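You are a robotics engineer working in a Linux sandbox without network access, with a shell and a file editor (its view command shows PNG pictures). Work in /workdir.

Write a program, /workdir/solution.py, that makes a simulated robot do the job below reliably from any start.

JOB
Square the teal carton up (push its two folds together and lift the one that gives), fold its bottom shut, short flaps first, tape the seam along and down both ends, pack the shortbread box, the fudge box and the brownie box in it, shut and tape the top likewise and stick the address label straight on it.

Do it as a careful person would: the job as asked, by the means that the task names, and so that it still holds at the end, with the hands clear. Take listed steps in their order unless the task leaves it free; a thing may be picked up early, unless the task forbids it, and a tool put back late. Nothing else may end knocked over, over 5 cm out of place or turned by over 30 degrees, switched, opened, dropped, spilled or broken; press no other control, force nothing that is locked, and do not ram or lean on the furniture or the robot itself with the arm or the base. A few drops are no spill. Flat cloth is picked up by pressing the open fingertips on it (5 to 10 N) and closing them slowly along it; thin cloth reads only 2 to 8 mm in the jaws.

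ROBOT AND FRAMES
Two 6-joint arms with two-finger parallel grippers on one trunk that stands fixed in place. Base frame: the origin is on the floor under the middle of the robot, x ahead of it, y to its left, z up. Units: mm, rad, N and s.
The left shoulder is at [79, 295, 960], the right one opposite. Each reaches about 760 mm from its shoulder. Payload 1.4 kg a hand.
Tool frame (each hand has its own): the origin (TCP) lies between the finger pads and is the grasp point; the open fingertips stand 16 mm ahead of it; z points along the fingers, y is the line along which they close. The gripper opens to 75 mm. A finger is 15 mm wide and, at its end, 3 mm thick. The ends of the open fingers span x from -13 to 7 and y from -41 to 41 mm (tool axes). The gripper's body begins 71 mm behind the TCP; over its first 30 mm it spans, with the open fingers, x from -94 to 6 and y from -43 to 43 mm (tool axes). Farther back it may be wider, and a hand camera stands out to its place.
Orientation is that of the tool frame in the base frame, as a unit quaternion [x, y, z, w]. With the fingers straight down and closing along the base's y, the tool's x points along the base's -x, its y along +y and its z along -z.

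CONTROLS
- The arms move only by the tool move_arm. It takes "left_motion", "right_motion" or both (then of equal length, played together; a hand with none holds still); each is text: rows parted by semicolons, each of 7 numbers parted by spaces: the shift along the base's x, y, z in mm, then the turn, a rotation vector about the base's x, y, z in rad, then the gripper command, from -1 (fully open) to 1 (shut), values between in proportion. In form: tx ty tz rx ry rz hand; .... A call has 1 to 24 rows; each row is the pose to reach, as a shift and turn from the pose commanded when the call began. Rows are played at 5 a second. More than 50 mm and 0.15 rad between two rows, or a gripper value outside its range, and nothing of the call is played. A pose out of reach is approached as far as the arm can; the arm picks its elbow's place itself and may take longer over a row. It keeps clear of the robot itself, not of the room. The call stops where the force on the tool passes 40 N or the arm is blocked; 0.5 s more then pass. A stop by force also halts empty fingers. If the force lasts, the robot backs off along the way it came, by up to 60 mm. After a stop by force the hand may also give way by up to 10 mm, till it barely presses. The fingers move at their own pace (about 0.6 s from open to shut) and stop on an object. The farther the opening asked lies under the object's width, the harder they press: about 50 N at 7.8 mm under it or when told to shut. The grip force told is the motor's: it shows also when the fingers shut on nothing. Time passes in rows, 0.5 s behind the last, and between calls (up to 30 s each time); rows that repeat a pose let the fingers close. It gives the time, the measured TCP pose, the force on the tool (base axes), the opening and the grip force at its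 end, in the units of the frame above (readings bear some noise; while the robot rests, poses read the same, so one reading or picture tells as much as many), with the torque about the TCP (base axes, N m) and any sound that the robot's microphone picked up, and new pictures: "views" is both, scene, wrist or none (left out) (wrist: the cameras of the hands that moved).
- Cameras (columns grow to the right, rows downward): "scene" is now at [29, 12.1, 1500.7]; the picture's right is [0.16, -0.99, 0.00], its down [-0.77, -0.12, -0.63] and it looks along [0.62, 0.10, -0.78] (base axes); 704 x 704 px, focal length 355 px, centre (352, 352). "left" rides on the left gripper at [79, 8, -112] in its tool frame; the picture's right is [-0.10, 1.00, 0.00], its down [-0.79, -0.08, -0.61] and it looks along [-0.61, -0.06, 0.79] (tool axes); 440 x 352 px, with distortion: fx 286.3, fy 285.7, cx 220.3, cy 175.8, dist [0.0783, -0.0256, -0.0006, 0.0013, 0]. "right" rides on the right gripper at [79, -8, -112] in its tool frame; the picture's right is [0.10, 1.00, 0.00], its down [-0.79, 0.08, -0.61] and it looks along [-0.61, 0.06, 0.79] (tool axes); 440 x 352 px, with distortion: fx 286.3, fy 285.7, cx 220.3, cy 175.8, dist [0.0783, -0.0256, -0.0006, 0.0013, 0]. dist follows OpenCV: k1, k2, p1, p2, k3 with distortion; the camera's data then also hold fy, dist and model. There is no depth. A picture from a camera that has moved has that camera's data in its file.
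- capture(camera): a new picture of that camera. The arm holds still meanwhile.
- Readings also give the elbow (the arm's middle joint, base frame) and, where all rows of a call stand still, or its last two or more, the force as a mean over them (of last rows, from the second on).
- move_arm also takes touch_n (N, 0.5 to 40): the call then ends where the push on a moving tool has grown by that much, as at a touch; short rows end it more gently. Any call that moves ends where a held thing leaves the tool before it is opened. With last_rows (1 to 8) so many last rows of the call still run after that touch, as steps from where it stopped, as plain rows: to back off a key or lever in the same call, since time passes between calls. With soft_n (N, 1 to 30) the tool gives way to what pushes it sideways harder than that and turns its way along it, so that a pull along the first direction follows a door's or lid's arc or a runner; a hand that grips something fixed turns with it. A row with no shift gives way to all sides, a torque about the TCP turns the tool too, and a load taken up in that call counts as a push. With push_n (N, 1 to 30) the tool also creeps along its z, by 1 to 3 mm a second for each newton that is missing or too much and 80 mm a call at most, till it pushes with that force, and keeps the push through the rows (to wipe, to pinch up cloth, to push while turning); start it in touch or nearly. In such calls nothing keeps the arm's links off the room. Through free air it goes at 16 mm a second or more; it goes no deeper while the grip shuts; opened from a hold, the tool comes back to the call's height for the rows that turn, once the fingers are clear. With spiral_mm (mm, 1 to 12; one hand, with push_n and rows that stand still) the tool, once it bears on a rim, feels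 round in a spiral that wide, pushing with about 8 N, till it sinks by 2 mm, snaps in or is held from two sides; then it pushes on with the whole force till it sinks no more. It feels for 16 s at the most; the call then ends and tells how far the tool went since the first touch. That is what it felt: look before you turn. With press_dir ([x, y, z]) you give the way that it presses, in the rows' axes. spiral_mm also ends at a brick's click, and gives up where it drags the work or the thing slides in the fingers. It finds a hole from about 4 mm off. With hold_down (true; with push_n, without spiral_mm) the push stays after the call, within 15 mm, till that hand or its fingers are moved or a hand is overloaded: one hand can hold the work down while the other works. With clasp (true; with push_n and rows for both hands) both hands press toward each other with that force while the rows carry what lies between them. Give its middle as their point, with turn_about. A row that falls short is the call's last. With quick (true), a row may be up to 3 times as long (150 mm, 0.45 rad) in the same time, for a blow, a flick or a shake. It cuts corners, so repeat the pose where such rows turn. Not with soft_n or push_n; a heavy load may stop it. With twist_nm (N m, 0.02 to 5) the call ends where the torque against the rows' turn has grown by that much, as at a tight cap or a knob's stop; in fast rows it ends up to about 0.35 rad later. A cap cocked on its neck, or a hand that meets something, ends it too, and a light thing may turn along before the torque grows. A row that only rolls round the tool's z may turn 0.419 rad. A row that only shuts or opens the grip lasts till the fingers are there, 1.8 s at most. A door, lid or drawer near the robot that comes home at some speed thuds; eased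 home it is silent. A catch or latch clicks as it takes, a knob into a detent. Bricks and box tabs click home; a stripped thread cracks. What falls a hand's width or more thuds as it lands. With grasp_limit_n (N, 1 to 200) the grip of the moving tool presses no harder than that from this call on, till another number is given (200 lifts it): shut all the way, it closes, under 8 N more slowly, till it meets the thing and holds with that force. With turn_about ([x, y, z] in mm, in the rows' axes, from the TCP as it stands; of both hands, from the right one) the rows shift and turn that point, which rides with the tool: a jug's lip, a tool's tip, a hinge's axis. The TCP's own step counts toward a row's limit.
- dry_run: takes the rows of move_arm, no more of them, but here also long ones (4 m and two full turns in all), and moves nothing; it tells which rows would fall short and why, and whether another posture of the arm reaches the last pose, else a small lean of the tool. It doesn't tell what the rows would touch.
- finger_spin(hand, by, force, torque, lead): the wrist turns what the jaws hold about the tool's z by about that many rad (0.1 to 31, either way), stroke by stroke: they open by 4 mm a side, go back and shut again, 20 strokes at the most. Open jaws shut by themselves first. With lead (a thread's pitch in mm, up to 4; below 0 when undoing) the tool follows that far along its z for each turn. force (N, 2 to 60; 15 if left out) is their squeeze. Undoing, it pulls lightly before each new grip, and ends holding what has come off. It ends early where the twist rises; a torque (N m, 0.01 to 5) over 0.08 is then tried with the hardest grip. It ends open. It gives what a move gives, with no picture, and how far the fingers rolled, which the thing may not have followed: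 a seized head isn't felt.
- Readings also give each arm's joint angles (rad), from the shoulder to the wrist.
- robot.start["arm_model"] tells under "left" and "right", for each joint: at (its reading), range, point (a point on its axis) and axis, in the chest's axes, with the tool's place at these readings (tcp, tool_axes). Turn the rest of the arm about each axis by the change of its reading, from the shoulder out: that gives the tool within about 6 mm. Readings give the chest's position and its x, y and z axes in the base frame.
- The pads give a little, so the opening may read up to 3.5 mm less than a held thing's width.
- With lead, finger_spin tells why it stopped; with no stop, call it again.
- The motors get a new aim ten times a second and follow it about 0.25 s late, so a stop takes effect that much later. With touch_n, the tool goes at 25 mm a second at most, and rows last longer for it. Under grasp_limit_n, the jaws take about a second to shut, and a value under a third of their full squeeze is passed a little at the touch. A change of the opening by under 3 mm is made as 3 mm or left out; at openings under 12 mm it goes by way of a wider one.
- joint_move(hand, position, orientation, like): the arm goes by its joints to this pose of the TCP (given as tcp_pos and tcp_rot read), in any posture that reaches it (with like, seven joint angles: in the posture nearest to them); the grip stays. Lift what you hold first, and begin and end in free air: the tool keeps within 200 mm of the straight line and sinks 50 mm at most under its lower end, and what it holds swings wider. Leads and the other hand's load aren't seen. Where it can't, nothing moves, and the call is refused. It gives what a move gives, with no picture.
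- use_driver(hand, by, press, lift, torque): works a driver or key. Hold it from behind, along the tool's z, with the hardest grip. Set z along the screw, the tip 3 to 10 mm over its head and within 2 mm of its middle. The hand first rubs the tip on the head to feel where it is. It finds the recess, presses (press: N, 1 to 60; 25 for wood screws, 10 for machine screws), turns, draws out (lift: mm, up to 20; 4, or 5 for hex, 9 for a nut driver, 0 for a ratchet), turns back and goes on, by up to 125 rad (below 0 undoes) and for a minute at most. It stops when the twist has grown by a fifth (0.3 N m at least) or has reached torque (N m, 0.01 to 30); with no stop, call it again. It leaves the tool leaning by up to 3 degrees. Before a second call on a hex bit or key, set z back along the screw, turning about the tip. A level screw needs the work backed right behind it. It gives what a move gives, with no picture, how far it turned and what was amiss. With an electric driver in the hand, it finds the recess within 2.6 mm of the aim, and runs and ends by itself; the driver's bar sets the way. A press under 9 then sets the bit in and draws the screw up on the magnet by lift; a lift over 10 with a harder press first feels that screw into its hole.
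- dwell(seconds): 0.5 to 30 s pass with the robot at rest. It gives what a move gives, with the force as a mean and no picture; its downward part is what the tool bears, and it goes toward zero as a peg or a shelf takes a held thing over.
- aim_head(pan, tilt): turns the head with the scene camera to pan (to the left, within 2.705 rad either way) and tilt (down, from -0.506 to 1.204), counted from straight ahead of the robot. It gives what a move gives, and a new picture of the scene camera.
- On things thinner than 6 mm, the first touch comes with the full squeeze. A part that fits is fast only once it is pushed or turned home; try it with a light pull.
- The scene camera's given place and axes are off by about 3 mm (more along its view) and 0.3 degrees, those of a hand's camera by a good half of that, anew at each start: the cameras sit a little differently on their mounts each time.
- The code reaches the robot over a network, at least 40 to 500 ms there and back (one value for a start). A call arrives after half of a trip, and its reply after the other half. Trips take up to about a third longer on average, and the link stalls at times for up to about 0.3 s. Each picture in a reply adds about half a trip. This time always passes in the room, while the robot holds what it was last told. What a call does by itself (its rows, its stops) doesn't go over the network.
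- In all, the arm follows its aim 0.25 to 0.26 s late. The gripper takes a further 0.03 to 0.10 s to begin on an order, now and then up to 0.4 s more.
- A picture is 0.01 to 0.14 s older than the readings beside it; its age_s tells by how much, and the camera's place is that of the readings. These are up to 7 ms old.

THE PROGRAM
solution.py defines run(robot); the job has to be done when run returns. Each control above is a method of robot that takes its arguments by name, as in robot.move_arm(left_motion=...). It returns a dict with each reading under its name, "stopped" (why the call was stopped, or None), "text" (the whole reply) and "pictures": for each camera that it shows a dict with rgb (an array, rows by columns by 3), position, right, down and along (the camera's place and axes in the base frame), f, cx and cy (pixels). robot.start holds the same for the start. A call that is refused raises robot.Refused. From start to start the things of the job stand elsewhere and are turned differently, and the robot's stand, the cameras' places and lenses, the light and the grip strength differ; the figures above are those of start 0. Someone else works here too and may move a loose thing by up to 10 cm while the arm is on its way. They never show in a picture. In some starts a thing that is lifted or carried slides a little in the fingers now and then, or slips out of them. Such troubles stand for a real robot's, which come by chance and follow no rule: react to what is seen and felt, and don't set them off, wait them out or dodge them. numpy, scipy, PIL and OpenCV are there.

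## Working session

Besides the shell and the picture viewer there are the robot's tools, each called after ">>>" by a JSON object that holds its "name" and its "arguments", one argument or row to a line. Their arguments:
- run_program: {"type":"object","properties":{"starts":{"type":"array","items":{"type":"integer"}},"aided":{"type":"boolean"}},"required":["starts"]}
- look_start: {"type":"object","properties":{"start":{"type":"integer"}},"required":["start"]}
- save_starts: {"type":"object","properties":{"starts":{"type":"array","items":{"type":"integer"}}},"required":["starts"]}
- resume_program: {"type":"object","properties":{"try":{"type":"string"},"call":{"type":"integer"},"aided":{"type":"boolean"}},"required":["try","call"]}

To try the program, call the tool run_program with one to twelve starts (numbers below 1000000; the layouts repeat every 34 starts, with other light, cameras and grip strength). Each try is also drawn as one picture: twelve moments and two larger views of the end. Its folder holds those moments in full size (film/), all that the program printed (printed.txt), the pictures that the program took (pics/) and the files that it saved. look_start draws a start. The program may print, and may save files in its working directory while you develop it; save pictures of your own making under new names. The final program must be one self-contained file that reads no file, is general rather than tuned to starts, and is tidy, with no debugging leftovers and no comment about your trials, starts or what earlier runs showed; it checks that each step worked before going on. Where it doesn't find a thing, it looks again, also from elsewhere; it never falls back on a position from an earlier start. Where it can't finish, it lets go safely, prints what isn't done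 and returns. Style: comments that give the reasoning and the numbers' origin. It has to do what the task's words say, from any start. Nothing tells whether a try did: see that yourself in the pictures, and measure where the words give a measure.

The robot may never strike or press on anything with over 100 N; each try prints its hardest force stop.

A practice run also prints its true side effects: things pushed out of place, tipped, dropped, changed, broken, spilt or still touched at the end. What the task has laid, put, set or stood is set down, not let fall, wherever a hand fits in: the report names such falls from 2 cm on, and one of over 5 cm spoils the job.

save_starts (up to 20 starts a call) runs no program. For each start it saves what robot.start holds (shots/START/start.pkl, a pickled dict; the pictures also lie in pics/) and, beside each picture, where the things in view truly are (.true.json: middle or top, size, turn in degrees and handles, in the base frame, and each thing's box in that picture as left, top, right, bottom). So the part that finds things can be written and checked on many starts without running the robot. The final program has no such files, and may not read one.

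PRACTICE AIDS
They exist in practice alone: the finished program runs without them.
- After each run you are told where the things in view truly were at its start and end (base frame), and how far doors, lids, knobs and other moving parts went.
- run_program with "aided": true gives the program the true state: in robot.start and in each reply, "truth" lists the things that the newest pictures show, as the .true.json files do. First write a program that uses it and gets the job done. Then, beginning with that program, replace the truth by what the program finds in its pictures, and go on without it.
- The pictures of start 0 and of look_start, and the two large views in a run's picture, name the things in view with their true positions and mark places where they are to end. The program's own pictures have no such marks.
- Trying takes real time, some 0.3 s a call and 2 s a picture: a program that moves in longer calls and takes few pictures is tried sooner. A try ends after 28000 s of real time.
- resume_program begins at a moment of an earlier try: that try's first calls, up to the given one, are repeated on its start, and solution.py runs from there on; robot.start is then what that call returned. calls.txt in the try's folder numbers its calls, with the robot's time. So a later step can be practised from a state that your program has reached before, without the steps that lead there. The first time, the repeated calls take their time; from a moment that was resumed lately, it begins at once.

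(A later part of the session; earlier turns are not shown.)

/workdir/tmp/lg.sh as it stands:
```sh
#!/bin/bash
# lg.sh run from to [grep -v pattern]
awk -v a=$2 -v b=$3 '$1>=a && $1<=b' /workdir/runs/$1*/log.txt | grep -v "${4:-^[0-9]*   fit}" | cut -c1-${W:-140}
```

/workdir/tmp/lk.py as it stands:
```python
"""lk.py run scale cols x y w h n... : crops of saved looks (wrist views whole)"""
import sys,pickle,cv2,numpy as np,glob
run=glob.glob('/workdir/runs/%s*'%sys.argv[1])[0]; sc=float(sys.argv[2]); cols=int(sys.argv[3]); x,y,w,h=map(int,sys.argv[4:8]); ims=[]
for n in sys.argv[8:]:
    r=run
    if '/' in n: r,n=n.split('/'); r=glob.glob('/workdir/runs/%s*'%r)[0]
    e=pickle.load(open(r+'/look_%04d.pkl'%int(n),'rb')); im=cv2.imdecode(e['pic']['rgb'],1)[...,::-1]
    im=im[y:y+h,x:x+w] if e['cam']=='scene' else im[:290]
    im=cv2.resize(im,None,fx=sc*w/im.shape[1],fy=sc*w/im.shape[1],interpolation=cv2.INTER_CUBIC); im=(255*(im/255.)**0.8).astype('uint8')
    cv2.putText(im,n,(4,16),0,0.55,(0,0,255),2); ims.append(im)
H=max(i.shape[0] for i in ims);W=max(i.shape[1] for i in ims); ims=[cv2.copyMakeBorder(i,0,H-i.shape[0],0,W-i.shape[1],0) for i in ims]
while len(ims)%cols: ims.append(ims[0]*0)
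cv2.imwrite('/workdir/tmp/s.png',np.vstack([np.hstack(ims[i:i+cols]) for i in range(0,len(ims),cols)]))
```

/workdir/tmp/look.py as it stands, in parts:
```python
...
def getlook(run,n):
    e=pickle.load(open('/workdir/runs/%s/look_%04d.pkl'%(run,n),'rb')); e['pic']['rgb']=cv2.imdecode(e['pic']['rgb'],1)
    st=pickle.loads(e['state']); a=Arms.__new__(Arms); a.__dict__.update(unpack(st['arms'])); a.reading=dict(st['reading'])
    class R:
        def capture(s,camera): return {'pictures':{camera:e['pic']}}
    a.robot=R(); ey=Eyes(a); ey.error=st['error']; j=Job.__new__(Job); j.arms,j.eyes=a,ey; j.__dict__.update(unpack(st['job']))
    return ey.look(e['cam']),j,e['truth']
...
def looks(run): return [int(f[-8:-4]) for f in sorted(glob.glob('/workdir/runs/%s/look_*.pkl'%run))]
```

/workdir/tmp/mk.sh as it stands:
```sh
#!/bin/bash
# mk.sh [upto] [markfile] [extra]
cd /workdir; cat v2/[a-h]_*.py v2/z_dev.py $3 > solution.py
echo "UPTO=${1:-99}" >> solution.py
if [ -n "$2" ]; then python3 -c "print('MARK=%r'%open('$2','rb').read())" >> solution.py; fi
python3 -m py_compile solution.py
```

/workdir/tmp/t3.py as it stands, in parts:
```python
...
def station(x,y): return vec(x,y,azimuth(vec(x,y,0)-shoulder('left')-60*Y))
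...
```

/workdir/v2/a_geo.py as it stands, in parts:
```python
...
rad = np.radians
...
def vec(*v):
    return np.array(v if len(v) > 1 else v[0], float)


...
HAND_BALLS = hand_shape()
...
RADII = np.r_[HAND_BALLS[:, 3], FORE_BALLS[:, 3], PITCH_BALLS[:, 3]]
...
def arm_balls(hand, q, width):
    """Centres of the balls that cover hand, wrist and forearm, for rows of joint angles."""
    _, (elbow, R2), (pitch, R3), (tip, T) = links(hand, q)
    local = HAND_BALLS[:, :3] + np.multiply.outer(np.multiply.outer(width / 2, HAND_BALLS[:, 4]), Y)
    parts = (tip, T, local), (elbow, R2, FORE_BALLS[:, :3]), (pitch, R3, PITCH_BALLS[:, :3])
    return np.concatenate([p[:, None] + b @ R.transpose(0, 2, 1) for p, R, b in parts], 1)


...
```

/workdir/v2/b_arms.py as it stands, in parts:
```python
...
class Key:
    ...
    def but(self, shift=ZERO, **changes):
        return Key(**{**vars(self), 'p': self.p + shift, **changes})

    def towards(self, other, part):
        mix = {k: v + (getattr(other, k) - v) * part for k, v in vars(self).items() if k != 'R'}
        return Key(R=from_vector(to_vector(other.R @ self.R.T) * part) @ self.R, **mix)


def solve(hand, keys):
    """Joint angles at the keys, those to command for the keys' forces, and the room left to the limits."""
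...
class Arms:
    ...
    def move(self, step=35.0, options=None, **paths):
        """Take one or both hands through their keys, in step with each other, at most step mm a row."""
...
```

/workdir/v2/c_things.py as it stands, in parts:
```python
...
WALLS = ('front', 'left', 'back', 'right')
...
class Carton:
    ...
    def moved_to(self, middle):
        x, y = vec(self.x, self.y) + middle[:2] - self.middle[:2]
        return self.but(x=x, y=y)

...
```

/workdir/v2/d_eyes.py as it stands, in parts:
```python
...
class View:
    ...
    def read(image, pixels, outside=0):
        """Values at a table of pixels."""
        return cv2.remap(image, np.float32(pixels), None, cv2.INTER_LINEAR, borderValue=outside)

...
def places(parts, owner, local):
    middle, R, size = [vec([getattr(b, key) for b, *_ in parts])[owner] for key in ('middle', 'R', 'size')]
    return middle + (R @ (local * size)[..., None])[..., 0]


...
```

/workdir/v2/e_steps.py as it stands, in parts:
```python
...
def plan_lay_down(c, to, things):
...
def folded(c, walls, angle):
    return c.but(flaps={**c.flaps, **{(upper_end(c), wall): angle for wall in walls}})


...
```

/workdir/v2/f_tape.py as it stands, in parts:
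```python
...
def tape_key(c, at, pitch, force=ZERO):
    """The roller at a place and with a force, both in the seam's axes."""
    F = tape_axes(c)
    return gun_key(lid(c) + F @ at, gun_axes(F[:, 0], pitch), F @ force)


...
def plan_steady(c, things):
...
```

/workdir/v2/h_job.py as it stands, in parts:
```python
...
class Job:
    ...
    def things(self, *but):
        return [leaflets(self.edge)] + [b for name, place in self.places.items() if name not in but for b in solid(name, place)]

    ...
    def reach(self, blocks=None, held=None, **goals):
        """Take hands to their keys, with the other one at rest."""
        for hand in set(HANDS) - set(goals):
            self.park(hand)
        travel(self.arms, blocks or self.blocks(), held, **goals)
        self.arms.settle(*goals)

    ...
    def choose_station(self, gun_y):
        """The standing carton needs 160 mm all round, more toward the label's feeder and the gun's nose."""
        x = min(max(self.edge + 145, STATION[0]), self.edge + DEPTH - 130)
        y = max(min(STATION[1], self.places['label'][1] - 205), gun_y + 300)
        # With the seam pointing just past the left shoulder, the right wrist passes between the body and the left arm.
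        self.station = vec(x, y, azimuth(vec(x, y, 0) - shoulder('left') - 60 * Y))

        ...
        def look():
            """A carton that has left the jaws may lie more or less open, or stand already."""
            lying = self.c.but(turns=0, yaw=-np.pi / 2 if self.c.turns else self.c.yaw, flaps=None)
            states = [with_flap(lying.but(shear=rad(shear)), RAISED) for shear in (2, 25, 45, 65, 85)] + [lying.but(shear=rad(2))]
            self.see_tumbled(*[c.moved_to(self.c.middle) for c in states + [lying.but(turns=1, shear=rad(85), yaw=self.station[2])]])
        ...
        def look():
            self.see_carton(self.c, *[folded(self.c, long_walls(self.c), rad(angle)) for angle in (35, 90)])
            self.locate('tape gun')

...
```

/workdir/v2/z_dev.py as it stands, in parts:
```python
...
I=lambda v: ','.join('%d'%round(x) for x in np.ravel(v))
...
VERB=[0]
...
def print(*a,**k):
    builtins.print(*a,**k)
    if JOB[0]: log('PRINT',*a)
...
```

View /workdir/runs/095_start35/film.png

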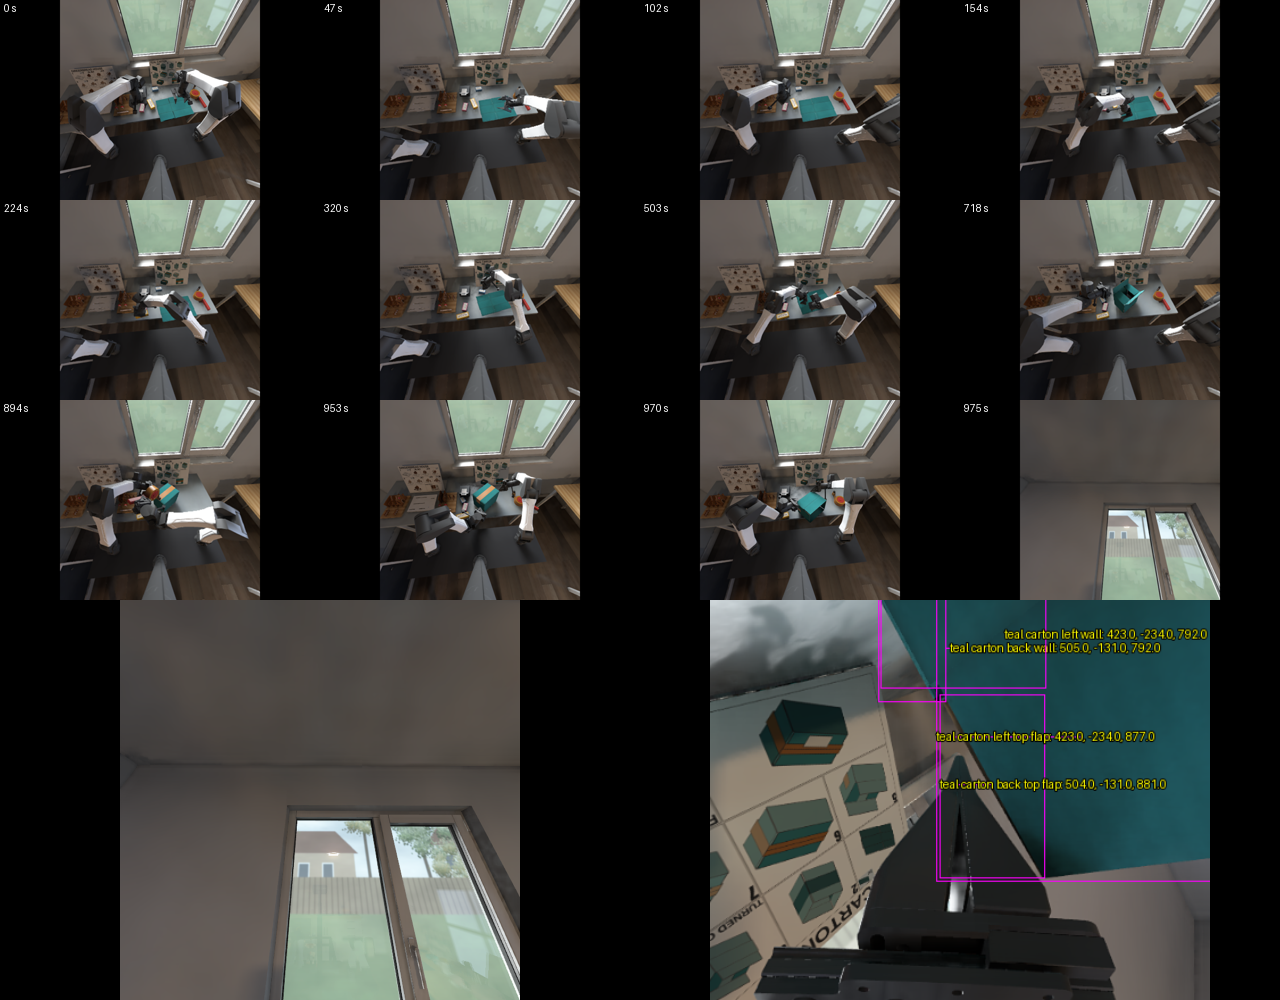

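```bash
cd /workdir; cat > tmp/x1.py <<'E'
def prelude(job):
    VERB[0]=2
    job.choose_station(job.places['tape gun'][1]); self=job
    c = self.c
    to = c.but(turns=2, yaw=self.station[2] - rad(16)).moved_to(self.station + (5, 30, 0))
    keys = plan_lay_down(c, to, self.things())[0]
    self.reach(**{hand: k[0] for hand, k in keys.items()})
    self.arms.move(8, **{hand: k[1:3] for hand, k in keys.items()})
    for f in np.linspace(0,1,8)[1:]:
        self.arms.move(4, **{hand: k[2].towards(k[3],f) for hand, k in keys.items()})
E
tmp/mk.sh 5 runs/094_start35/mark_5.pkl tmp/x1.py
```

```text
(no output)
```

>>> {"name": "resume_program", "arguments": {
  "try": "094_start35",
  "call": 336,
  "aided": true
}}

```text
start 35: the program ran to its end; ended at 973 s after 20 calls; force stops 0; side effects: oc carton right is still touched; oc carton left is still touched; picture: runs/096_start35/film.png
truly, at the start (base frame, mm): teal carton middle [386.0, -149.0, 742.0], turned -85.0 degrees; shortbread box middle [458.0, 19.0, 759.0], turned 18.0 degrees; teal carton inside top [341.0, -153.0, 818.0], turned -85.0 degrees; fudge box middle [426.0, 113.0, 756.0], turned -13.0 degrees; brownie box middle [663.0, -52.0, 758.0], turned 94.0 degrees; address label middle [589.0, 118.0, 815.0], turned -94.0 degrees; teal carton back bottom flap middle [310.0, -306.0, 751.0], turned to 0.0 degrees (shut 90.0, open 0.0); teal carton front bottom flap middle [297.0, -156.0, 742.0], turned to 0.0 degrees (shut 90.0, open 0.0); teal carton back wall middle [398.0, -298.0, 751.0], turned to 178.0 degrees (shut 90.0, open 0.0); teal carton left bottom flap middle [299.0, -126.0, 748.0], turned to 0.0 degrees (shut 90.0, open 0.0); teal carton left wall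 middle [383.0, -119.0, 748.0], turned to 2.0 degrees (shut 90.0, open 0.0); teal carton back top flap middle [487.0, -291.0, 751.0], turned to 0.0 degrees (shut 90.0, open 0.0); teal carton front top flap middle [474.0, -141.0, 742.0], turned to 0.0 degrees (shut 90.0, open 0.0); teal carton left top flap middle [468.0, -112.0, 748.0], turned to 0.0 degrees (shut 90.0, open 0.0); peppermint stick middle [401.0, 308.0, 772.0], turned 0.0 degrees; swirl lollipop middle [448.0, 308.0, 779.0], turned -90.0 degrees
truly, at the end (base frame, mm): teal carton left wall middle [502.0, -205.0, 864.0], turned to 89.9 degrees (shut 90.0, open 0.0); teal carton left top flap middle [424.0, -238.0, 856.0], turned to -0.2 degrees (shut 90.0, open 0.0); teal carton back wall middle [453.0, -111.0, 942.0], turned to 90.1 degrees (shut 90.0, open 0.0); teal carton back top flap middle [372.0, -146.0, 933.0], turned to 1.3 degrees (shut 90.0, open 0.0); carton leaflet middle [820.0, -231.0, 873.0], turned -89.0 degrees
truly, parts that move: teal carton back bottom flap turns from 90 (shut) to 0 (open) degrees: 0 at the start, 0 to 90.2 on the way, 90.2 at the end; teal carton front bottom flap turns from 90 (shut) to 0 (open) degrees: 0 at the start, 0 to 90.3 on the way, 90.3 at the end; teal carton back wall turns from 90 (shut) to 0 (open) degrees: 178 at the start, 90.1 to 178 on the way, 90.1 at the end; teal carton left bottom flap turns from 90 (shut) to 0 (open) degrees: 0 at the start, 0 to 0 on the way, 0 at the end; teal carton left wall turns from 90 (shut) to 0 (open) degrees: 2 at the start, 2 to 89.9 on the way, 89.9 at the end; teal carton back top flap turns from 90 (shut) to 0 (open) degrees: 0 at the start, 0 to 1.5 on the way, 1.3 at the end; teal carton front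 top flap turns from 90 (shut) to 0 (open) degrees: 0 at the start, 0 to 0.6 on the way, 0.6 at the end; teal carton left top flap turns from 90 (shut) to 0 (open) degrees: 0 at the start, -0.2 to 0 on the way, -0.2 at the end
```

```bash
cd /workdir; W=210 tmp/lg.sh 096_start35 338 420 XXX
```

```text
338       left goal 344,-48,870 miss 2,2,-2 0,1,0 F 0,0,0 w 0.7
338       right goal 513,-248,864 miss -1,1,2 0,0,0 F 0,0,0 w 0.0
339         true etc:820,-231,873/-89 backb:445,-135,917/90 backt:416,-159,778/1 fronb:504,-86,917/90
340       left goal 361,-67,870 miss -1,2,-7 1,0,0 F 5,-5,0 w 0.4
340       right goal 496,-229,864 miss 3,-3,-3 0,-1,0 F -5,5,0 w 0.0
341         true etc:820,-231,873/-89 backb:445,-135,917/90 backt:417,-159,778/1 fronb:504,-85,917/90
342       left goal 366,-60,879 miss -1,2,-7 1,1,0 F 4,-6,0 w 0.4
342       right goal 495,-226,874 miss 4,-4,-4 0,-2,0 F -4,6,0 w 0.0
343         true etc:820,-231,873/-89 backb:450,-130,924/90 backt:414,-158,787/1 fronb:510,-82,919/90
344       left goal 372,-53,889 miss -1,2,-7 1,1,0 F 4,-6,0 w 0.4
344       right goal 493,-223,883 miss 4,-3,-4 -1,-2,0 F -4,6,0 w 0.0
345         true etc:820,-231,873/-89 backb:456,-123,931/90 backt:411,-157,799/1 fronb:517,-77,921/90
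346       left goal 378,-46,898 miss 0,2,-7 1,1,0 F 4,-6,0 w 0.4
346       right goal 492,-221,892 miss 5,-6,-4 -1,-1,0 F -4,6,0 w 0.0
347         true etc:820,-231,873/-89 backb:463,-117,939/90 backt:407,-154,811/1 fronb:526,-75,921/90
348       left goal 383,-39,907 miss 1,3,-5 1,0,0 F 4,-6,0 w 0.4
348       right goal 490,-218,902 miss 4,-5,-4 -1,-1,0 F -4,6,0 w 0.0
349         true etc:820,-231,873/-89 backb:471,-111,946/90 backt:402,-150,825/1 fronb:534,-73,922/90
350       left goal 389,-31,917 miss 2,2,-5 1,0,1 F 3,-6,0 w 0.4
350       right goal 489,-215,911 miss 4,-5,-3 -1,-1,0 F -3,6,0 w 0.0
351         true etc:820,-231,873/-89 backb:478,-104,951/90 backt:395,-148,841/1 fronb:539,-70,917/90
352       left goal 395,-24,926 miss 2,2,-3 1,0,0 F 3,-6,0 w 0.4
352       right goal 488,-212,920 miss 4,-5,-3 -1,-1,0 F -3,6,0 w 0.0
353         true etc:820,-231,873/-89 backb:486,-97,953/90 backt:386,-147,862/1 fronb:541,-68,907/90
354       left goal 400,-17,935 miss 3,1,-1 0,0,1 F 3,-6,0 w 0.4
354       right goal 486,-210,930 miss 4,-6,-4 -1,-1,-1 F -3,6,0 w 0.0
355         true etc:820,-231,873/-89 backt:372,-146,933/1 front:384,-138,781/0
355 PRINT
```

```bash
cd /workdir; W=170 tmp/lg.sh 094_start35 74 145; echo; W=170 tmp/lg.sh 094_start46 115 145 XXX
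```

```text
74   carton 30 0.98 385,-226 y-85 t0 s2 f0,0,0,0 true 392,-224 y-85 t0 s2 f0,0,0,0
74 ===== 1 make room 196.2
74 RELAY shortbread box
74    plan_relay (16, 'right', -1, [-11.37, -0.57, 0.0, 0.0], '326,136,759')
76 again right shortbread box 458,14,17 true 458,19,759,18,0
78   hold shortbread box 49.0
79   hold shortbread box 49.0
81   hold shortbread box 49.0
83 again right shortbread box 326,136,101 true 325,135,759,101,0
86   carton 30 1.00 385,-225 y-85 t0 s2 f0,0,0,0 true 392,-224 y-85 t0 s2 f0,0,0,0
86 SLIDE_FLAT
88   carton 12 0.88 385,-227 y-85 t0 s2 f0,0,0,0 true 392,-224 y-85 t0 s2 f0,0,0,0
93   carton 30 0.95 476,-206 y-90 t0 s2 f0,0,0,0 true 484,-203 y-90 t0 s2 f0,0,0,0
93 RELAY brownie box
93    plan_relay None
93 DRAW_NEARER brownie box
93    plan_rake ('right', array([0.12, 0.67]), '31,12,39,104,20,26')
94       right goal 675,-59,826 miss 0,0,4 0,0,0 F 0,0,0 w 22.7
95 again right brownie box 664,-62,92 true 663,-52,758,94,0
97       right goal 664,-61,826 miss 0,-4,-10 0,1,0 F 0,0,0 w 22.7
98       right goal 187,-583,1025 miss -2,1,-2 0,0,0 F 0,0,0 w 0.0
100       right goal 556,-72,890 miss 1,-1,-1 0,0,0 F 0,0,0 w 0.0
102       right goal 187,-583,1025 miss 0,1,-1 0,0,0 F 0,0,0 w 0.0
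104       left goal 581,27,912 miss 0,-1,0 0,0,0 F 0,0,0 w 0.0
105 locate brownie box 620,-64,93 true 624,-56,758,94,0
105 RELAY brownie box
105    plan_relay (-86, 'right', -1, [-13.18, -0.87, -0.38, 0.08], '506,76,758')
109 again right brownie box 623,-65,92 true 624,-56,758,94,0
111   hold brownie box 54.4
112   hold brownie box 51.5
113    ! stopped in row 5 (right hand): the held thing left the tool; the commanded pose is now the measured one
113 PRINT trying again: stopped in row 5 (right hand): the held thing left the tool; the commanded pose is now the measured one
113 LET_GO
113 PUT_BACK right
121 locate brownie box 615,-107,70 true 616,-98,760,72,3
121 RELAY brownie box
121    plan_relay (-97, 'right', -1, [-12.63, -0.63, -0.36, 0.08], '506,136,758')
123 again right brownie box 616,-104,71 true 616,-98,760,72,3
125   hold brownie box 53.3
126   hold brownie box 51.1
128   hold brownie box 51.1
128 PRINT trying again: a pose is out of the right arm's reach
128 LET_GO
134 locate brownie box 509,133,24 true 511,138,758,26,0
136   carton 30 1.00 455,-210 y-75 t0 s2 f0,0,0,0 true 463,-207 y-75 t0 s2 f0,0,0,0
136 SLIDE_FLAT
138   carton 12 0.87 456,-212 y-75 t0 s2 f0,0,0,0 true 463,-207 y-75 t0 s2 f0,0,0,0
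143   carton 30 0.95 471,-206 y-81 t0 s2 f0,0,0,0 true 479,-203 y-81 t0 s2 f0,0,0,0
143 ===== 2 square the carton up 397.8
143 SWING
143 PRY_FLAP
143    plan_pry 34,39,32,22,27,74,20,21,18,17

115   carton 30 0.99 483,-302 y-87 t0 s2 f0,0,0,0 true 498,-299 y-87 t0 s2 f0,0,0,0
115 ===== 1 make room 298.4
115 RELAY shortbread box
115    plan_relay (51, 'right', -1, [-3.67, -0.74, 0.0, 0.0], '400,-630,759')
118   fit right 20 399,-25,88 1.00 0.65
118 again right shortbread box 399,-25,88 true 413,-24,759,-91,0
120   hold shortbread box 49.3
121    ! stopped in row 4 (right hand): the held thing left the tool; the commanded pose is now the measured one
121 PRINT trying again: stopped in row 4 (right hand): the held thing left the tool; the commanded pose is now the measured one
121 LET_GO
121 PUT_BACK right
124 PRINT TROUBLE Short("right hand out of reach, approached as far as the arm can: row 1 (row 1: the arm can't take that pose from this posture; short by 0.0 mm and 0.10
124 PRINT 1:115
```

```bash
cd /workdir; W=260 tmp/lg.sh 094_start37 205 290 ; grep -h plan_steady runs/094_*/log.txt | tr '\n' ';'; grep -h -B3 TAKE_GUN runs/094_*/log.txt | grep "carton 30" | cut -c1-110
```

```text
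205   carton 30 0.70 480,-165 y-54 t1 s90 f-33,90,5,90 true 483,-170 y-56 t1 s90 f-32,90,5,90
205 CENTRE
205 BEND back
205    plan_bend ('left', '40,73,165,22,52,68')
207   carton 12 0.75 480,-164 y-54 t1 s90 f-34,90,5,90 true 483,-169 y-54 t1 s87 f-32,81,-1,84
208   hold flap 2.7
214   hold flap 2.7
217   carton 30 0.69 483,-167 y-56 t1 s90 f-31,90,43,90 true 487,-168 y-57 t1 s90 f-32,90,43,90
217 BEND front
217    plan_bend ('left', '51,52,165,21,57,68')
220   carton 12 0.62 482,-167 y-55 t1 s90 f-31,90,43,90 true 487,-168 y-55 t1 s88 f-32,85,43,88
221   hold flap 2.7
227   hold flap 2.9
230   carton 30 0.74 485,-161 y-56 t1 s90 f45,90,43,90 true 489,-165 y-57 t1 s90 f45,90,43,90
230 ===== 4 tape the bottom 652.8
230 TAKE_GUN
230 PIVOT_GUN
230    plan_pivot 44,31,83,125,40
232 again right tape gun 423,-573,6 true 410,-578,769,5
232    plan_pivot 46,31,83,125,40
234   hold tape gun 21.8
240 again right tape gun 359,-549,35 true 354,-553,769,34
242   hold tape gun 21.8
245   hold tape gun 21.8
245 SHUT_LONG
248   carton 15 0.89 489,-165 y-56 t1 s90 f42,90,41,90 true 488,-165 y-57 t1 s90 f43,86,41,86
252   carton 25 0.86 487,-160 y-56 t1 s90 f90,90,90,90 true 488,-165 y-57 t1 s90 f90,90,90,90
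252   carton 25 0.74 487,-160 y-56 t1 s90 f38,90,90,90 true 488,-165 y-57 t1 s90 f90,90,90,90
252   carton 25 0.78 486,-160 y-56 t1 s90 f90,90,40,90 true 488,-165 y-57 t1 s90 f90,90,90,90
252   seam tip -8,10,-7 34.2 33.5
252 RUN_TAPE
253   roll -135,-50,85 -138,-1,-50
254   roll -126,-50,85 -127,0,-50
255   roll -120,-50,85 -115,1,-48  rip
256   roll -114,-25,85 -113,0,-26  rip
257   roll -114,-2,85 -103,-1,5  rip
258   roll -115,-2,85 -112,-2,7
259   roll -114,18,85 -109,0,18
260   roll -98,18,86 -103,0,21
261   roll -98,12,86 -99,6,9
262   roll -98,12,86 -97,4,6
263   roll -75,12,95 -79,0,7  rip
264   roll -45,12,105 -48,-1,8  rip, rip
265    plan_steady 19,50,159,22,32,66,44,208,110,116,25,8
268   roll 0,12,118 3,0,8  rip
269   roll 40,12,132 39,1,8  rip, rip
270   roll 75,12,146 73,0,8  rip, rip
271   roll 102,12,146 100,1,8  rip
272   roll 104,11,146 105,0,12
274 PRINT trying again: left hand out of reach, approached as far as the arm can: row 1 (row 1: the arm would meet the other arm; short by 14.0 mm and 0.035 rad)
274 LET_GO
275 PRINT TROUBLE Short('left hand out of reach, approached as far as the arm can: row 1 (row 1: the arm would meet the other arm; short by 29.0 mm and 0.07 rad)') [('tape', 2413), ('let_go', 1838), ('move', 330), ('play', 365)]
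275 PRINT 1:75 2:118 3:165 4:230
244    plan_steady 51,107,160,30,42,67,27,208,110,116,34,24;302    plan_steady 52,106,160,30,41,66,28,208,110,116,38,26;365    plan_steady 35,132,159,23,31,64,65,208,110,116,39,20;466    plan_steady 33,128,159,23,31,64,67,208,110,116,39,21;309    plan_steady 57,75,160,29,37,67,21,208,110,116,34,20;265    plan_steady 19,50,159,22,32,66,44,208,110,116,25,8;297    plan_steady 50,75,160,30,42,64,11,208,110,116,47,36;631    plan_steady 58,73,138,35,58,17,12,133,110,117,71,47;248    plan_steady 58,77,162,29,37,68,18,208,110,116,31,19;456    plan_steady 68,97,137,34,51,22,4,133,110,117,61,45;240    plan_steady 49,104,160,30,43,66,9,208,110,116,39,30;492    plan_steady 65,115,136,34,51,22,10,133,110,117,61,43;267    plan_steady 51,106,160,30,46,69,10,208,110,116,32,28;469    plan_steady 48,82,92,32,45,34,17,133,110,116,39,39;300    plan_steady 66,56,162,26,26,66,50,208,110,116,21,11;354    plan_steady 55,112,188,18,33,65,54,208,110,116,23,12;409    plan_steady 55,112,188,18,31,65,61,208,110,116,26,14;464    plan_steady 35,74,159,22,30,64,66,208,110,116,33,17;240   carton 30 0.95 458,-277 y-62 t1 s90 f44,90,40,90 true 462,-277 y-62 t1 s90 f42,90,40,86
310   carton 30 0.76 458,-278 y-62 t1 s90 f90,90,90,90 true 462,-277 y-62 t1 s90 f42,90,90,86
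210   carton 30 0.92 495,-79 y-47 t1 s90 f44,90,44,90 true 503,-78 y-47 t1 s90 f44,90,44,90
275   carton 30 0.78 469,-113 y-51 t1 s90 f43,90,43,90 true 473,-110 y-51 t1 s90 f43,90,43,90
230   carton 30 0.74 485,-161 y-56 t1 s90 f45,90,43,90 true 489,-165 y-57 t1 s90 f45,90,43,90
263   carton 30 0.68 466,-126 y-47 t1 s90 f40,90,45,90 true 469,-125 y-47 t1 s90 f40,90,45,90
503   carton 30 0.75 462,-124 y-42 t3 s90 f47,90,42,90 true 463,-121 y-42 t3 s90 f47,90,42,90
214   carton 30 0.88 462,-124 y-52 t1 s90 f46,90,43,90 true 469,-119 y-52 t1 s90 f46,90,43,90
430   carton 30 0.87 455,-137 y-46 t3 s90 f44,90,42,90 true 462,-130 y-46 t3 s90 f44,90,42,90
206   carton 30 0.88 459,-121 y-50 t1 s90 f44,90,39,90 true 463,-111 y-50 t1 s90 f44,90,39,90
466   carton 30 0.81 464,-135 y-45 t3 s90 f43,90,43,90 true 470,-125 y-45 t3 s90 f43,90,43,90
233   carton 30 0.97 465,-71 y-47 t1 s90 f45,90,43,90 true 466,-72 y-47 t1 s90 f45,90,43,90
443   carton 30 0.95 463,-124 y-52 t3 s90 f44,90,43,90 true 463,-125 y-52 t3 s90 f44,90,43,90
266   carton 30 0.84 514,-121 y-50 t1 s90 f43,90,41,90 true 522,-120 y-51 t1 s90 f43,90,41,90
325   carton 30 0.77 522,-121 y-50 t1 s90 f90,90,90,90 true 522,-121 y-50 t1 s90 f90,90,90,90
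380   carton 30 0.86 532,-127 y-50 t1 s90 f90,90,90,90 true 537,-123 y-50 t1 s90 f90,90,90,90
434   carton 30 0.83 536,-130 y-48 t1 s90 f90,90,90,90 true 541,-126 y-48 t1 s90 f90,90,90,90
```

```bash
cd /workdir; sed -n 95,196p v2/a_geo.py; cat tmp/look.py
```

```text
    def corners(self):
        signs = vec([[i, j, k] for i in (-1, 1) for j in (-1, 1) for k in (-1, 1)])
        return self.middle + (signs * self.size / 2) @ self.R.T

    def placed(self, origin, R):
        return Block(origin + R @ self.middle, R @ self.R, self.size)


# -------------------------------------------------------------- kinematics
# Link lengths and ranges are those of robot.start["arm_model"]. The six angles
# used here are shoulder yaw, shoulder pitch, elbow, wrist pitch, wrist yaw, roll.

RANGE = vec([[-2.58, 3.01], [-1.535, 2.059], [0.035, 3.054], [-1.535, 1.535], [-1.535, 1.535], [-2.059, 2.059]])
UPPER, FORE = 264.0, np.hypot(245, 60)
TOOL = vec([[0, 0, 1], [0, 1, 0], [-1, 0, 0]])  # tool axes in the last link's
TIP = vec(44, 0, 182.3)  # fingertips from the wrist, in tool axes
AHEAD = 16.0  # fingertips ahead of the TCP


def shoulder(hand):
    return vec(60, 300 * SIDE[hand], 960)


def links(hand, q):
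    """Origin and axes of the upper arm, forearm, pitch link and tool for joint angles q."""
    q = np.asarray(q)
    R = spin(2, q[..., 0])
    top = shoulder(hand) + 20 * R[..., 0]
    R1 = R @ spin(1, q[..., 1])
    elbow = top + UPPER * R1[..., 2]
    R2 = R1 @ spin(1, q[..., 2] - np.pi / 2)
    pitch = elbow + R2 @ vec(245, 0, 60)
    R3 = R2 @ spin(1, q[..., 3])
    wrist = pitch + 74 * R3[..., 0]
    T = R3 @ spin(2, q[..., 4]) @ spin(0, q[..., 5]) @ TOOL
    return (top, R1), (elbow, R2), (pitch, R3), (wrist + T @ TIP, T)


def forward(hand, q):
    return links(hand, q)[3]


def inverse(hand, p, R):
    """Joint angles for poses, and how far (rad) each pose keeps from the nearest limit."""
    w = p - R @ TIP - shoulder(hand)
    yaw = np.arctan2(w[..., 1], w[..., 0])
    M = spin(2, -yaw) @ R
    wrist_yaw = np.arcsin(np.clip(M[..., 1, 2], -1, 1))
    pitch = np.arctan2(-M[..., 2, 2], M[..., 0, 2])
    out = np.hypot(w[..., 0], w[..., 1]) - 20 - 74 * np.cos(pitch)
    up = w[..., 2] + 74 * np.sin(pitch)
    d = np.maximum(np.hypot(out, up), 1)
    lift = np.arctan2(out, up) - np.arccos(np.clip((UPPER ** 2 + d * d - FORE ** 2) / (2 * UPPER * d), -1, 1))
    slope = np.arctan2(UPPER * np.cos(lift) - up, out - UPPER * np.sin(lift)) + np.arctan2(60, 245)
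    M = spin(2, -wrist_yaw) @ spin(1, -pitch) @ M
    roll = np.arctan2(M[..., 2, 1], M[..., 1, 1])
    q = np.stack([yaw, lift, wrap(slope - lift) + np.pi / 2, wrap(pitch - slope), wrist_yaw, roll], -1)
    room = np.minimum(q - RANGE[:, 0], RANGE[:, 1] - q).min(-1)
    return q, np.minimum(room, (UPPER + FORE - 2 - d) / 60)


def jacobian(hand, q):
    """Fingertip motion (m, rad) for each radian of each joint."""
    (top, R1), (elbow, _), (pitch, R3), (tip, T) = links(hand, q)
    wrist = tip - T @ TIP
    axis = np.stack([Z + 0 * tip] + [R1[..., 1]] * 3 + [R3[..., 2], T[..., 2]], -2)
    through = np.stack([shoulder(hand) + 0 * tip, top, elbow, pitch, wrist, wrist], -2)
    return np.concatenate([np.cross(axis, (tip[..., None, :] - through) / 1000), axis], -1)


def hand_shape():
    """Balls that cover the shut hand (tool axes, from the fingertips): x, y, z, radius, jaw."""
    balls = []
    # The finger is a wedge: upright on the camera's side, sloping on the other, thickening upward.
    for back, x0 in ((0, -8), (10, -15), (22, -25), (38, -40), (58, -62), (70, -92)):
        for x in np.linspace(x0, 6, 2 + int((6 - x0) / 25)):
            balls += [(x, s * (3 + back * 0.29), -back, 0, s) for s in (-1, 1)]
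    balls += [(x, y, -86, 12, 0) for x in np.linspace(-87, -3, 6) for y in (-34, -12, 12, 34) if x in (-87, -3) or abs(y) > 30]
    balls += [(-44, 0, z, 32, 0) for z in (-120, -150, -182)]
    balls += [(x, 0, -132, 8, 0) for x in (0, 20, 40, 60)] + [(85, y, -134, 17, 0) for y in (-8, 8)]  # camera
    return vec(balls)


HAND_BALLS = hand_shape()
FORE_BALLS = vec([[245, 0, 60, 50], [185, 0, 60, 42], [125, 0, 55, 42], [65, 0, 40, 48], [0, 0, 10, 58]])
PITCH_BALLS = vec([[81, 0, 72, 33], [51, 0, 70, 32], [74, 0, 45, 32], [66, 0, 2, 33], [24, 0, 30, 33]])
RADII = np.r_[HAND_BALLS[:, 3], FORE_BALLS[:, 3], PITCH_BALLS[:, 3]]
# How far each ball lies from the fingertips: the first centimetres are meant to touch the work.
BEHIND = np.r_[-HAND_BALLS[:, 2], np.full(10, 200.0)]


def arm_balls(hand, q, width):
    """Centres of the balls that cover hand, wrist and forearm, for rows of joint angles."""
    _, (elbow, R2), (pitch, R3), (tip, T) = links(hand, q)
    local = HAND_BALLS[:, :3] + np.multiply.outer(np.multiply.outer(width / 2, HAND_BALLS[:, 4]), Y)
    parts = (tip, T, local), (elbow, R2, FORE_BALLS[:, :3]), (pitch, R3, PITCH_BALLS[:, :3])
    return np.concatenate([p[:, None] + b @ R.transpose(0, 2, 1) for p, R, b in parts], 1)


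def arm_gap(left, right):
    return min((cdist(a, b) - RADII - RADII[:, None]).min() for a, b in zip(left, right))
exec(open('/workdir/tmp/vlib.py').read())
import glob
def getlook(run,n):
    e=pickle.load(open('/workdir/runs/%s/look_%04d.pkl'%(run,n),'rb')); e['pic']['rgb']=cv2.imdecode(e['pic']['rgb'],1)
    st=pickle.loads(e['state']); a=Arms.__new__(Arms); a.__dict__.update(unpack(st['arms'])); a.reading=dict(st['reading'])
    class R:
        def capture(s,camera): return {'pictures':{camera:e['pic']}}
    a.robot=R(); ey=Eyes(a); ey.error=st['error']; j=Job.__new__(Job); j.arms,j.eyes=a,ey; j.__dict__.update(unpack(st['job']))
    return ey.look(e['cam']),j,e['truth']
CLS={'Key':Key,'Block':Block,'Carton':Carton}
def unpack(o):
    if isinstance(o,dict): return {k:unpack(v) for k,v in o.items()}
    if isinstance(o,list): return [unpack(v) for v in o]
    if isinstance(o,tuple) and len(o)==3 and isinstance(o[0],str) and o[0]=='@': x=object.__new__(CLS[o[1]]); x.__dict__.update(o[2]); return x
    return o
def looks(run): return [int(f[-8:-4]) for f in sorted(glob.glob('/workdir/runs/%s/look_*.pkl'%run))]
```

```bash
cd /workdir; export OMP_NUM_THREADS=1; cat > tmp/t1.py <<'E'
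exec(open('/workdir/tmp/look.py').read())
for run,n in (('094_start37',252),('094_start13',None),('094_start73',None)):
    n=n or [k for k in looks(run) if k>255][5]
    v,j,T=getlook(run,n); c=folded(j.c,WALLS,np.pi/2); print(run,n,'edge',j.edge,'station',I(j.station[:2]),np.degrees(j.station[2]).round(),'label',I(j.places['label'][:2]),'gun',I(j.places['tape gun'][:2]),I(c.middle),np.degrees(c.yaw).round())
    key,m=plan_steady(c,j.things('tape gun')); print(I(m),I(key.p),key.R[:,2].round(2))
    for x,z,p in ((75,12,146),(104,11,146),(130,11,146),(130,-10,146),(120,-48,146)):
        k=tape_key(c,vec(x,0,z),rad(p))
        for f in (1,0.5,0):
            a=arm_balls('left',solve('left',[key.but(force=key.force*f)])[1],np.zeros(1))[0]; b=arm_balls('right',solve('right',[k])[1],np.zeros(1))[0]
            D=cdist(a,b)-RADII-RADII[:,None]; i,jj=np.unravel_index(D.argmin(),D.shape); N=len(HAND_BALLS)
            print('  ',x,z,f,int(D.min()),i-N,jj-N,I(a[i]),I(b[jj]),end=' |')
        print()
E
python3 tmp/t1.py
```

```text
094_start37 252 edge 202.0 station 470,-151 -51.0 label 485,54 gun 359,-549 489,-165,866 -56.0
53,78,186,19,32,65,47,208,110,116,19,9 493,-68,921 [-0.04 -0.9  -0.43]
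   75 12 1 69 4 -22 292,201,1103 271,64,1114 |   75 12 0.5 70 4 -22 286,203,1113 271,64,1114 |   75 12 0 72 4 -22 280,206,1122 271,64,1114 |
   104 11 1 49 4 -22 292,201,1103 255,88,1112 |   104 11 0.5 49 4 -22 286,203,1113 255,88,1112 |   104 11 0 51 4 -22 280,206,1122 255,88,1112 |
   130 11 1 35 4 -22 292,201,1103 240,109,1111 |   130 11 0.5 34 4 -22 286,203,1113 240,109,1111 |   130 11 0 35 4 -22 280,206,1122 240,109,1111 |
   130 -10 1 35 4 -34 292,201,1103 256,115,1101 |   130 -10 0.5 36 4 -34 286,203,1113 256,115,1101 |   130 -10 0 38 4 -34 280,206,1122 256,115,1101 |
   120 -48 1 47 4 -34 292,201,1103 262,108,1062 |   120 -48 0.5 52 4 -34 286,203,1113 262,108,1062 |   120 -48 0 43 -2 -60 413,54,984 364,55,1021 |
094_start13 271 edge 194.0 station 464,-281 -58.0 label 324,-631 gun 352,-529 457,-277,866 -62.0
23,111,182,21,12,41,49,208,110,117,38,16 475,-183,925 [-0.03 -0.9  -0.43]
   75 12 1 86 1 -62 430,29,1039 375,-75,1091 |   75 12 0.5 79 1 -62 427,32,1066 375,-75,1091 |   75 12 0 71 0 -62 469,1,1078 375,-75,1091 |
   104 11 1 72 1 -62 430,29,1039 361,-49,1086 |   104 11 0.5 64 1 -62 427,32,1066 361,-49,1086 |   104 11 0 62 1 -62 422,35,1093 361,-49,1086 |
   130 11 1 57 2 -62 384,63,1059 349,-26,1084 |   130 11 0.5 55 2 -62 380,66,1081 349,-26,1084 |   130 11 0 54 1 -62 422,35,1093 349,-26,1084 |
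   130 -10 1 53 4 -22 277,141,1068 242,25,1085 |   130 -10 0.5 54 4 -22 272,145,1080 242,25,1085 |   130 -10 0 55 3 -34 324,107,1104 258,28,1096 |
   120 -48 1 57 1 -62 430,29,1039 354,-33,1024 |   120 -48 0.5 62 3 -34 330,103,1087 263,20,1058 |   120 -48 0 67 3 -34 324,107,1104 263,20,1058 |
094_start73 287 edge 346.0 station 491,-130 -49.0 label 643,80 gun 510,-504 513,-125,866 -51.0
65,57,162,26,26,65,49,208,110,116,22,11 507,-30,925 [ 0.13 -0.89 -0.43]
   75 12 1 58 1 -62 411,154,1083 391,56,1099 |   75 12 0.5 55 0 -62 452,137,1069 391,56,1099 |   75 12 0 50 0 -62 450,138,1093 391,56,1099 |
   104 11 1 43 1 -62 411,154,1083 372,79,1095 |   104 11 0.5 42 1 -62 407,155,1104 372,79,1095 |   104 11 0 47 1 -62 402,157,1124 372,79,1095 |
   130 11 1 36 1 -62 411,154,1083 356,98,1093 |   130 11 0.5 35 1 -62 407,155,1104 356,98,1093 |   130 11 0 38 1 -63 402,157,1124 357,96,1098 |
   130 -10 1 36 1 -62 411,154,1083 356,99,1072 |   130 -10 0.5 39 1 -63 407,155,1104 358,96,1077 |   130 -10 0 47 1 -63 402,157,1124 358,96,1077 |
   120 -48 1 48 1 -63 411,154,1083 365,90,1038 |   120 -48 0.5 53 0 -63 452,137,1069 365,90,1038 |   120 -48 0 61 0 -63 450,138,1093 365,90,1038 |
```

```bash
cd /workdir; W=130 tmp/lg.sh 094_start43 503 630 "roll\|fit " | head -70; python3 tmp/lk.py 094_start43 2 3 220 200 220 190 516 553 590 618 284
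```

```text
503   carton 30 0.75 462,-124 y-42 t3 s90 f47,90,42,90 true 463,-121 y-42 t3 s90 f47,90,42,90
503 ===== 8 tape the top 1547.8
503 TAKE_GUN
505 again right tape gun 375,-492,42 true 382,-486,769,44
507   hold tape gun 21.8
510   hold tape gun 21.8
510 SHUT_LONG
512   carton 15 0.91 469,-128 y-43 t3 s90 f43,90,43,90 true 465,-119 y-42 t3 s90 f43,86,43,86
516   carton 25 0.61 465,-121 y-40 t3 s90 f90,90,90,90 true 464,-119 y-42 t3 s90 f90,90,90,90
516   carton 25 0.59 466,-122 y-39 t3 s90 f90,90,40,90 true 464,-119 y-42 t3 s90 f90,90,90,90
516   carton 25 0.69 464,-121 y-39 t3 s90 f40,90,90,90 true 464,-119 y-42 t3 s90 f90,90,90,90
516 PRINT trying again: the long flaps are not shut
516 LET_GO
517 PUT_BACK right
523   carton 30 0.74 462,-120 y-41 t3 s90 f50,90,45,90 true 464,-118 y-41 t3 s90 f50,90,45,90
523   carton 30 0.66 462,-120 y-41 t3 s90 f38,90,40,90 true 463,-118 y-41 t3 s90 f38,90,40,90
523   carton 30 0.57 465,-122 y-41 t3 s90 f90,90,90,90 true 464,-119 y-42 t3 s90 f90,90,90,90
529 locate tape gun 384,-495,57 true 380,-486,769,43
529 TAKE_GUN
529 PIVOT_GUN
529    plan_pivot 51,99,83,125,40
532 again right tape gun 370,-498,43 true 380,-486,769,43
532    plan_pivot 64,99,83,125,40
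536   hold tape gun 21.8
542 again right tape gun 370,-494,43 true 379,-483,769,45
544   hold tape gun 21.8
547   hold tape gun 21.8
547 SHUT_LONG
549   carton 15 0.96 469,-125 y-43 t3 s90 f50,90,50,90 true 464,-115 y-41 t3 s90 f50,87,50,87
553   carton 25 0.65 464,-117 y-40 t3 s90 f90,90,90,90 true 464,-115 y-41 t3 s90 f90,90,90,90
553   carton 25 0.70 465,-118 y-39 t3 s90 f90,90,41,90 true 464,-115 y-41 t3 s90 f90,90,90,90
553   carton 25 0.70 464,-117 y-39 t3 s90 f40,90,90,90 true 464,-115 y-41 t3 s90 f90,90,90,90
553 PRINT trying again: the long flaps are not shut
553 LET_GO
554 PUT_BACK right
560   carton 30 0.75 462,-117 y-41 t3 s90 f54,90,51,90 true 463,-115 y-41 t3 s90 f54,90,51,90
560   carton 30 0.61 462,-117 y-40 t3 s90 f36,90,40,90 true 462,-114 y-40 t3 s90 f36,90,40,90
560   carton 30 0.54 467,-120 y-40 t3 s90 f90,90,90,90 true 463,-115 y-41 t3 s90 f90,90,90,90
566 locate tape gun 381,-496,56 true 379,-487,769,44
566 TAKE_GUN
566 PIVOT_GUN
566    plan_pivot 51,99,83,125,40
569 again right tape gun 369,-500,41 true 379,-487,769,44
569    plan_pivot 64,99,83,125,40
573   hold tape gun 21.8
579 again right tape gun 370,-496,42 true 379,-485,769,44
581   hold tape gun 21.8
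584   hold tape gun 21.8
584 SHUT_LONG
586   carton 15 0.93 469,-122 y-43 t3 s90 f52,90,52,90 true 463,-113 y-41 t3 s90 f52,87,52,87
590   carton 25 0.65 464,-115 y-39 t3 s90 f90,90,90,90 true 463,-113 y-41 t3 s90 f90,90,90,90
590   carton 25 0.63 464,-115 y-39 t3 s90 f90,90,40,90 true 463,-113 y-41 t3 s90 f90,90,90,90
590   carton 25 0.73 463,-115 y-39 t3 s90 f40,90,90,90 true 463,-113 y-41 t3 s90 f90,90,90,90
590 PRINT trying again: the long flaps are not shut
590 LET_GO
591 PUT_BACK right
597   carton 30 0.77 462,-115 y-40 t3 s90 f55,90,53,90 true 463,-113 y-40 t3 s90 f55,90,53,90
597   carton 30 0.64 462,-114 y-40 t3 s90 f36,90,40,90 true 462,-112 y-40 t3 s90 f36,90,40,90
597   carton 30 0.59 464,-116 y-41 t3 s90 f90,90,90,90 true 463,-113 y-41 t3 s90 f90,90,90,90
605 locate tape gun 376,-495,41 true 379,-487,769,43
605 TAKE_GUN
607 again right tape gun 370,-498,42 true 379,-487,769,43
609   hold tape gun 21.8
612   hold tape gun 21.8
612 SHUT_LONG
614   carton 15 0.94 468,-122 y-43 t3 s90 f53,90,53,90 true 463,-112 y-41 t3 s90 f53,87,53,87
618   carton 25 0.68 464,-115 y-39 t3 s90 f90,90,90,90 true 463,-112 y-41 t3 s90 f90,90,90,90
618   carton 25 0.69 463,-115 y-39 t3 s90 f90,90,39,90 true 463,-112 y-41 t3 s90 f90,90,90,90
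618   carton 25 0.70 463,-114 y-39 t3 s90 f40,90,90,90 true 463,-112 y-41 t3 s90 f90,90,90,90
618   seam tip -15,13,-3 33.6 33.5
```

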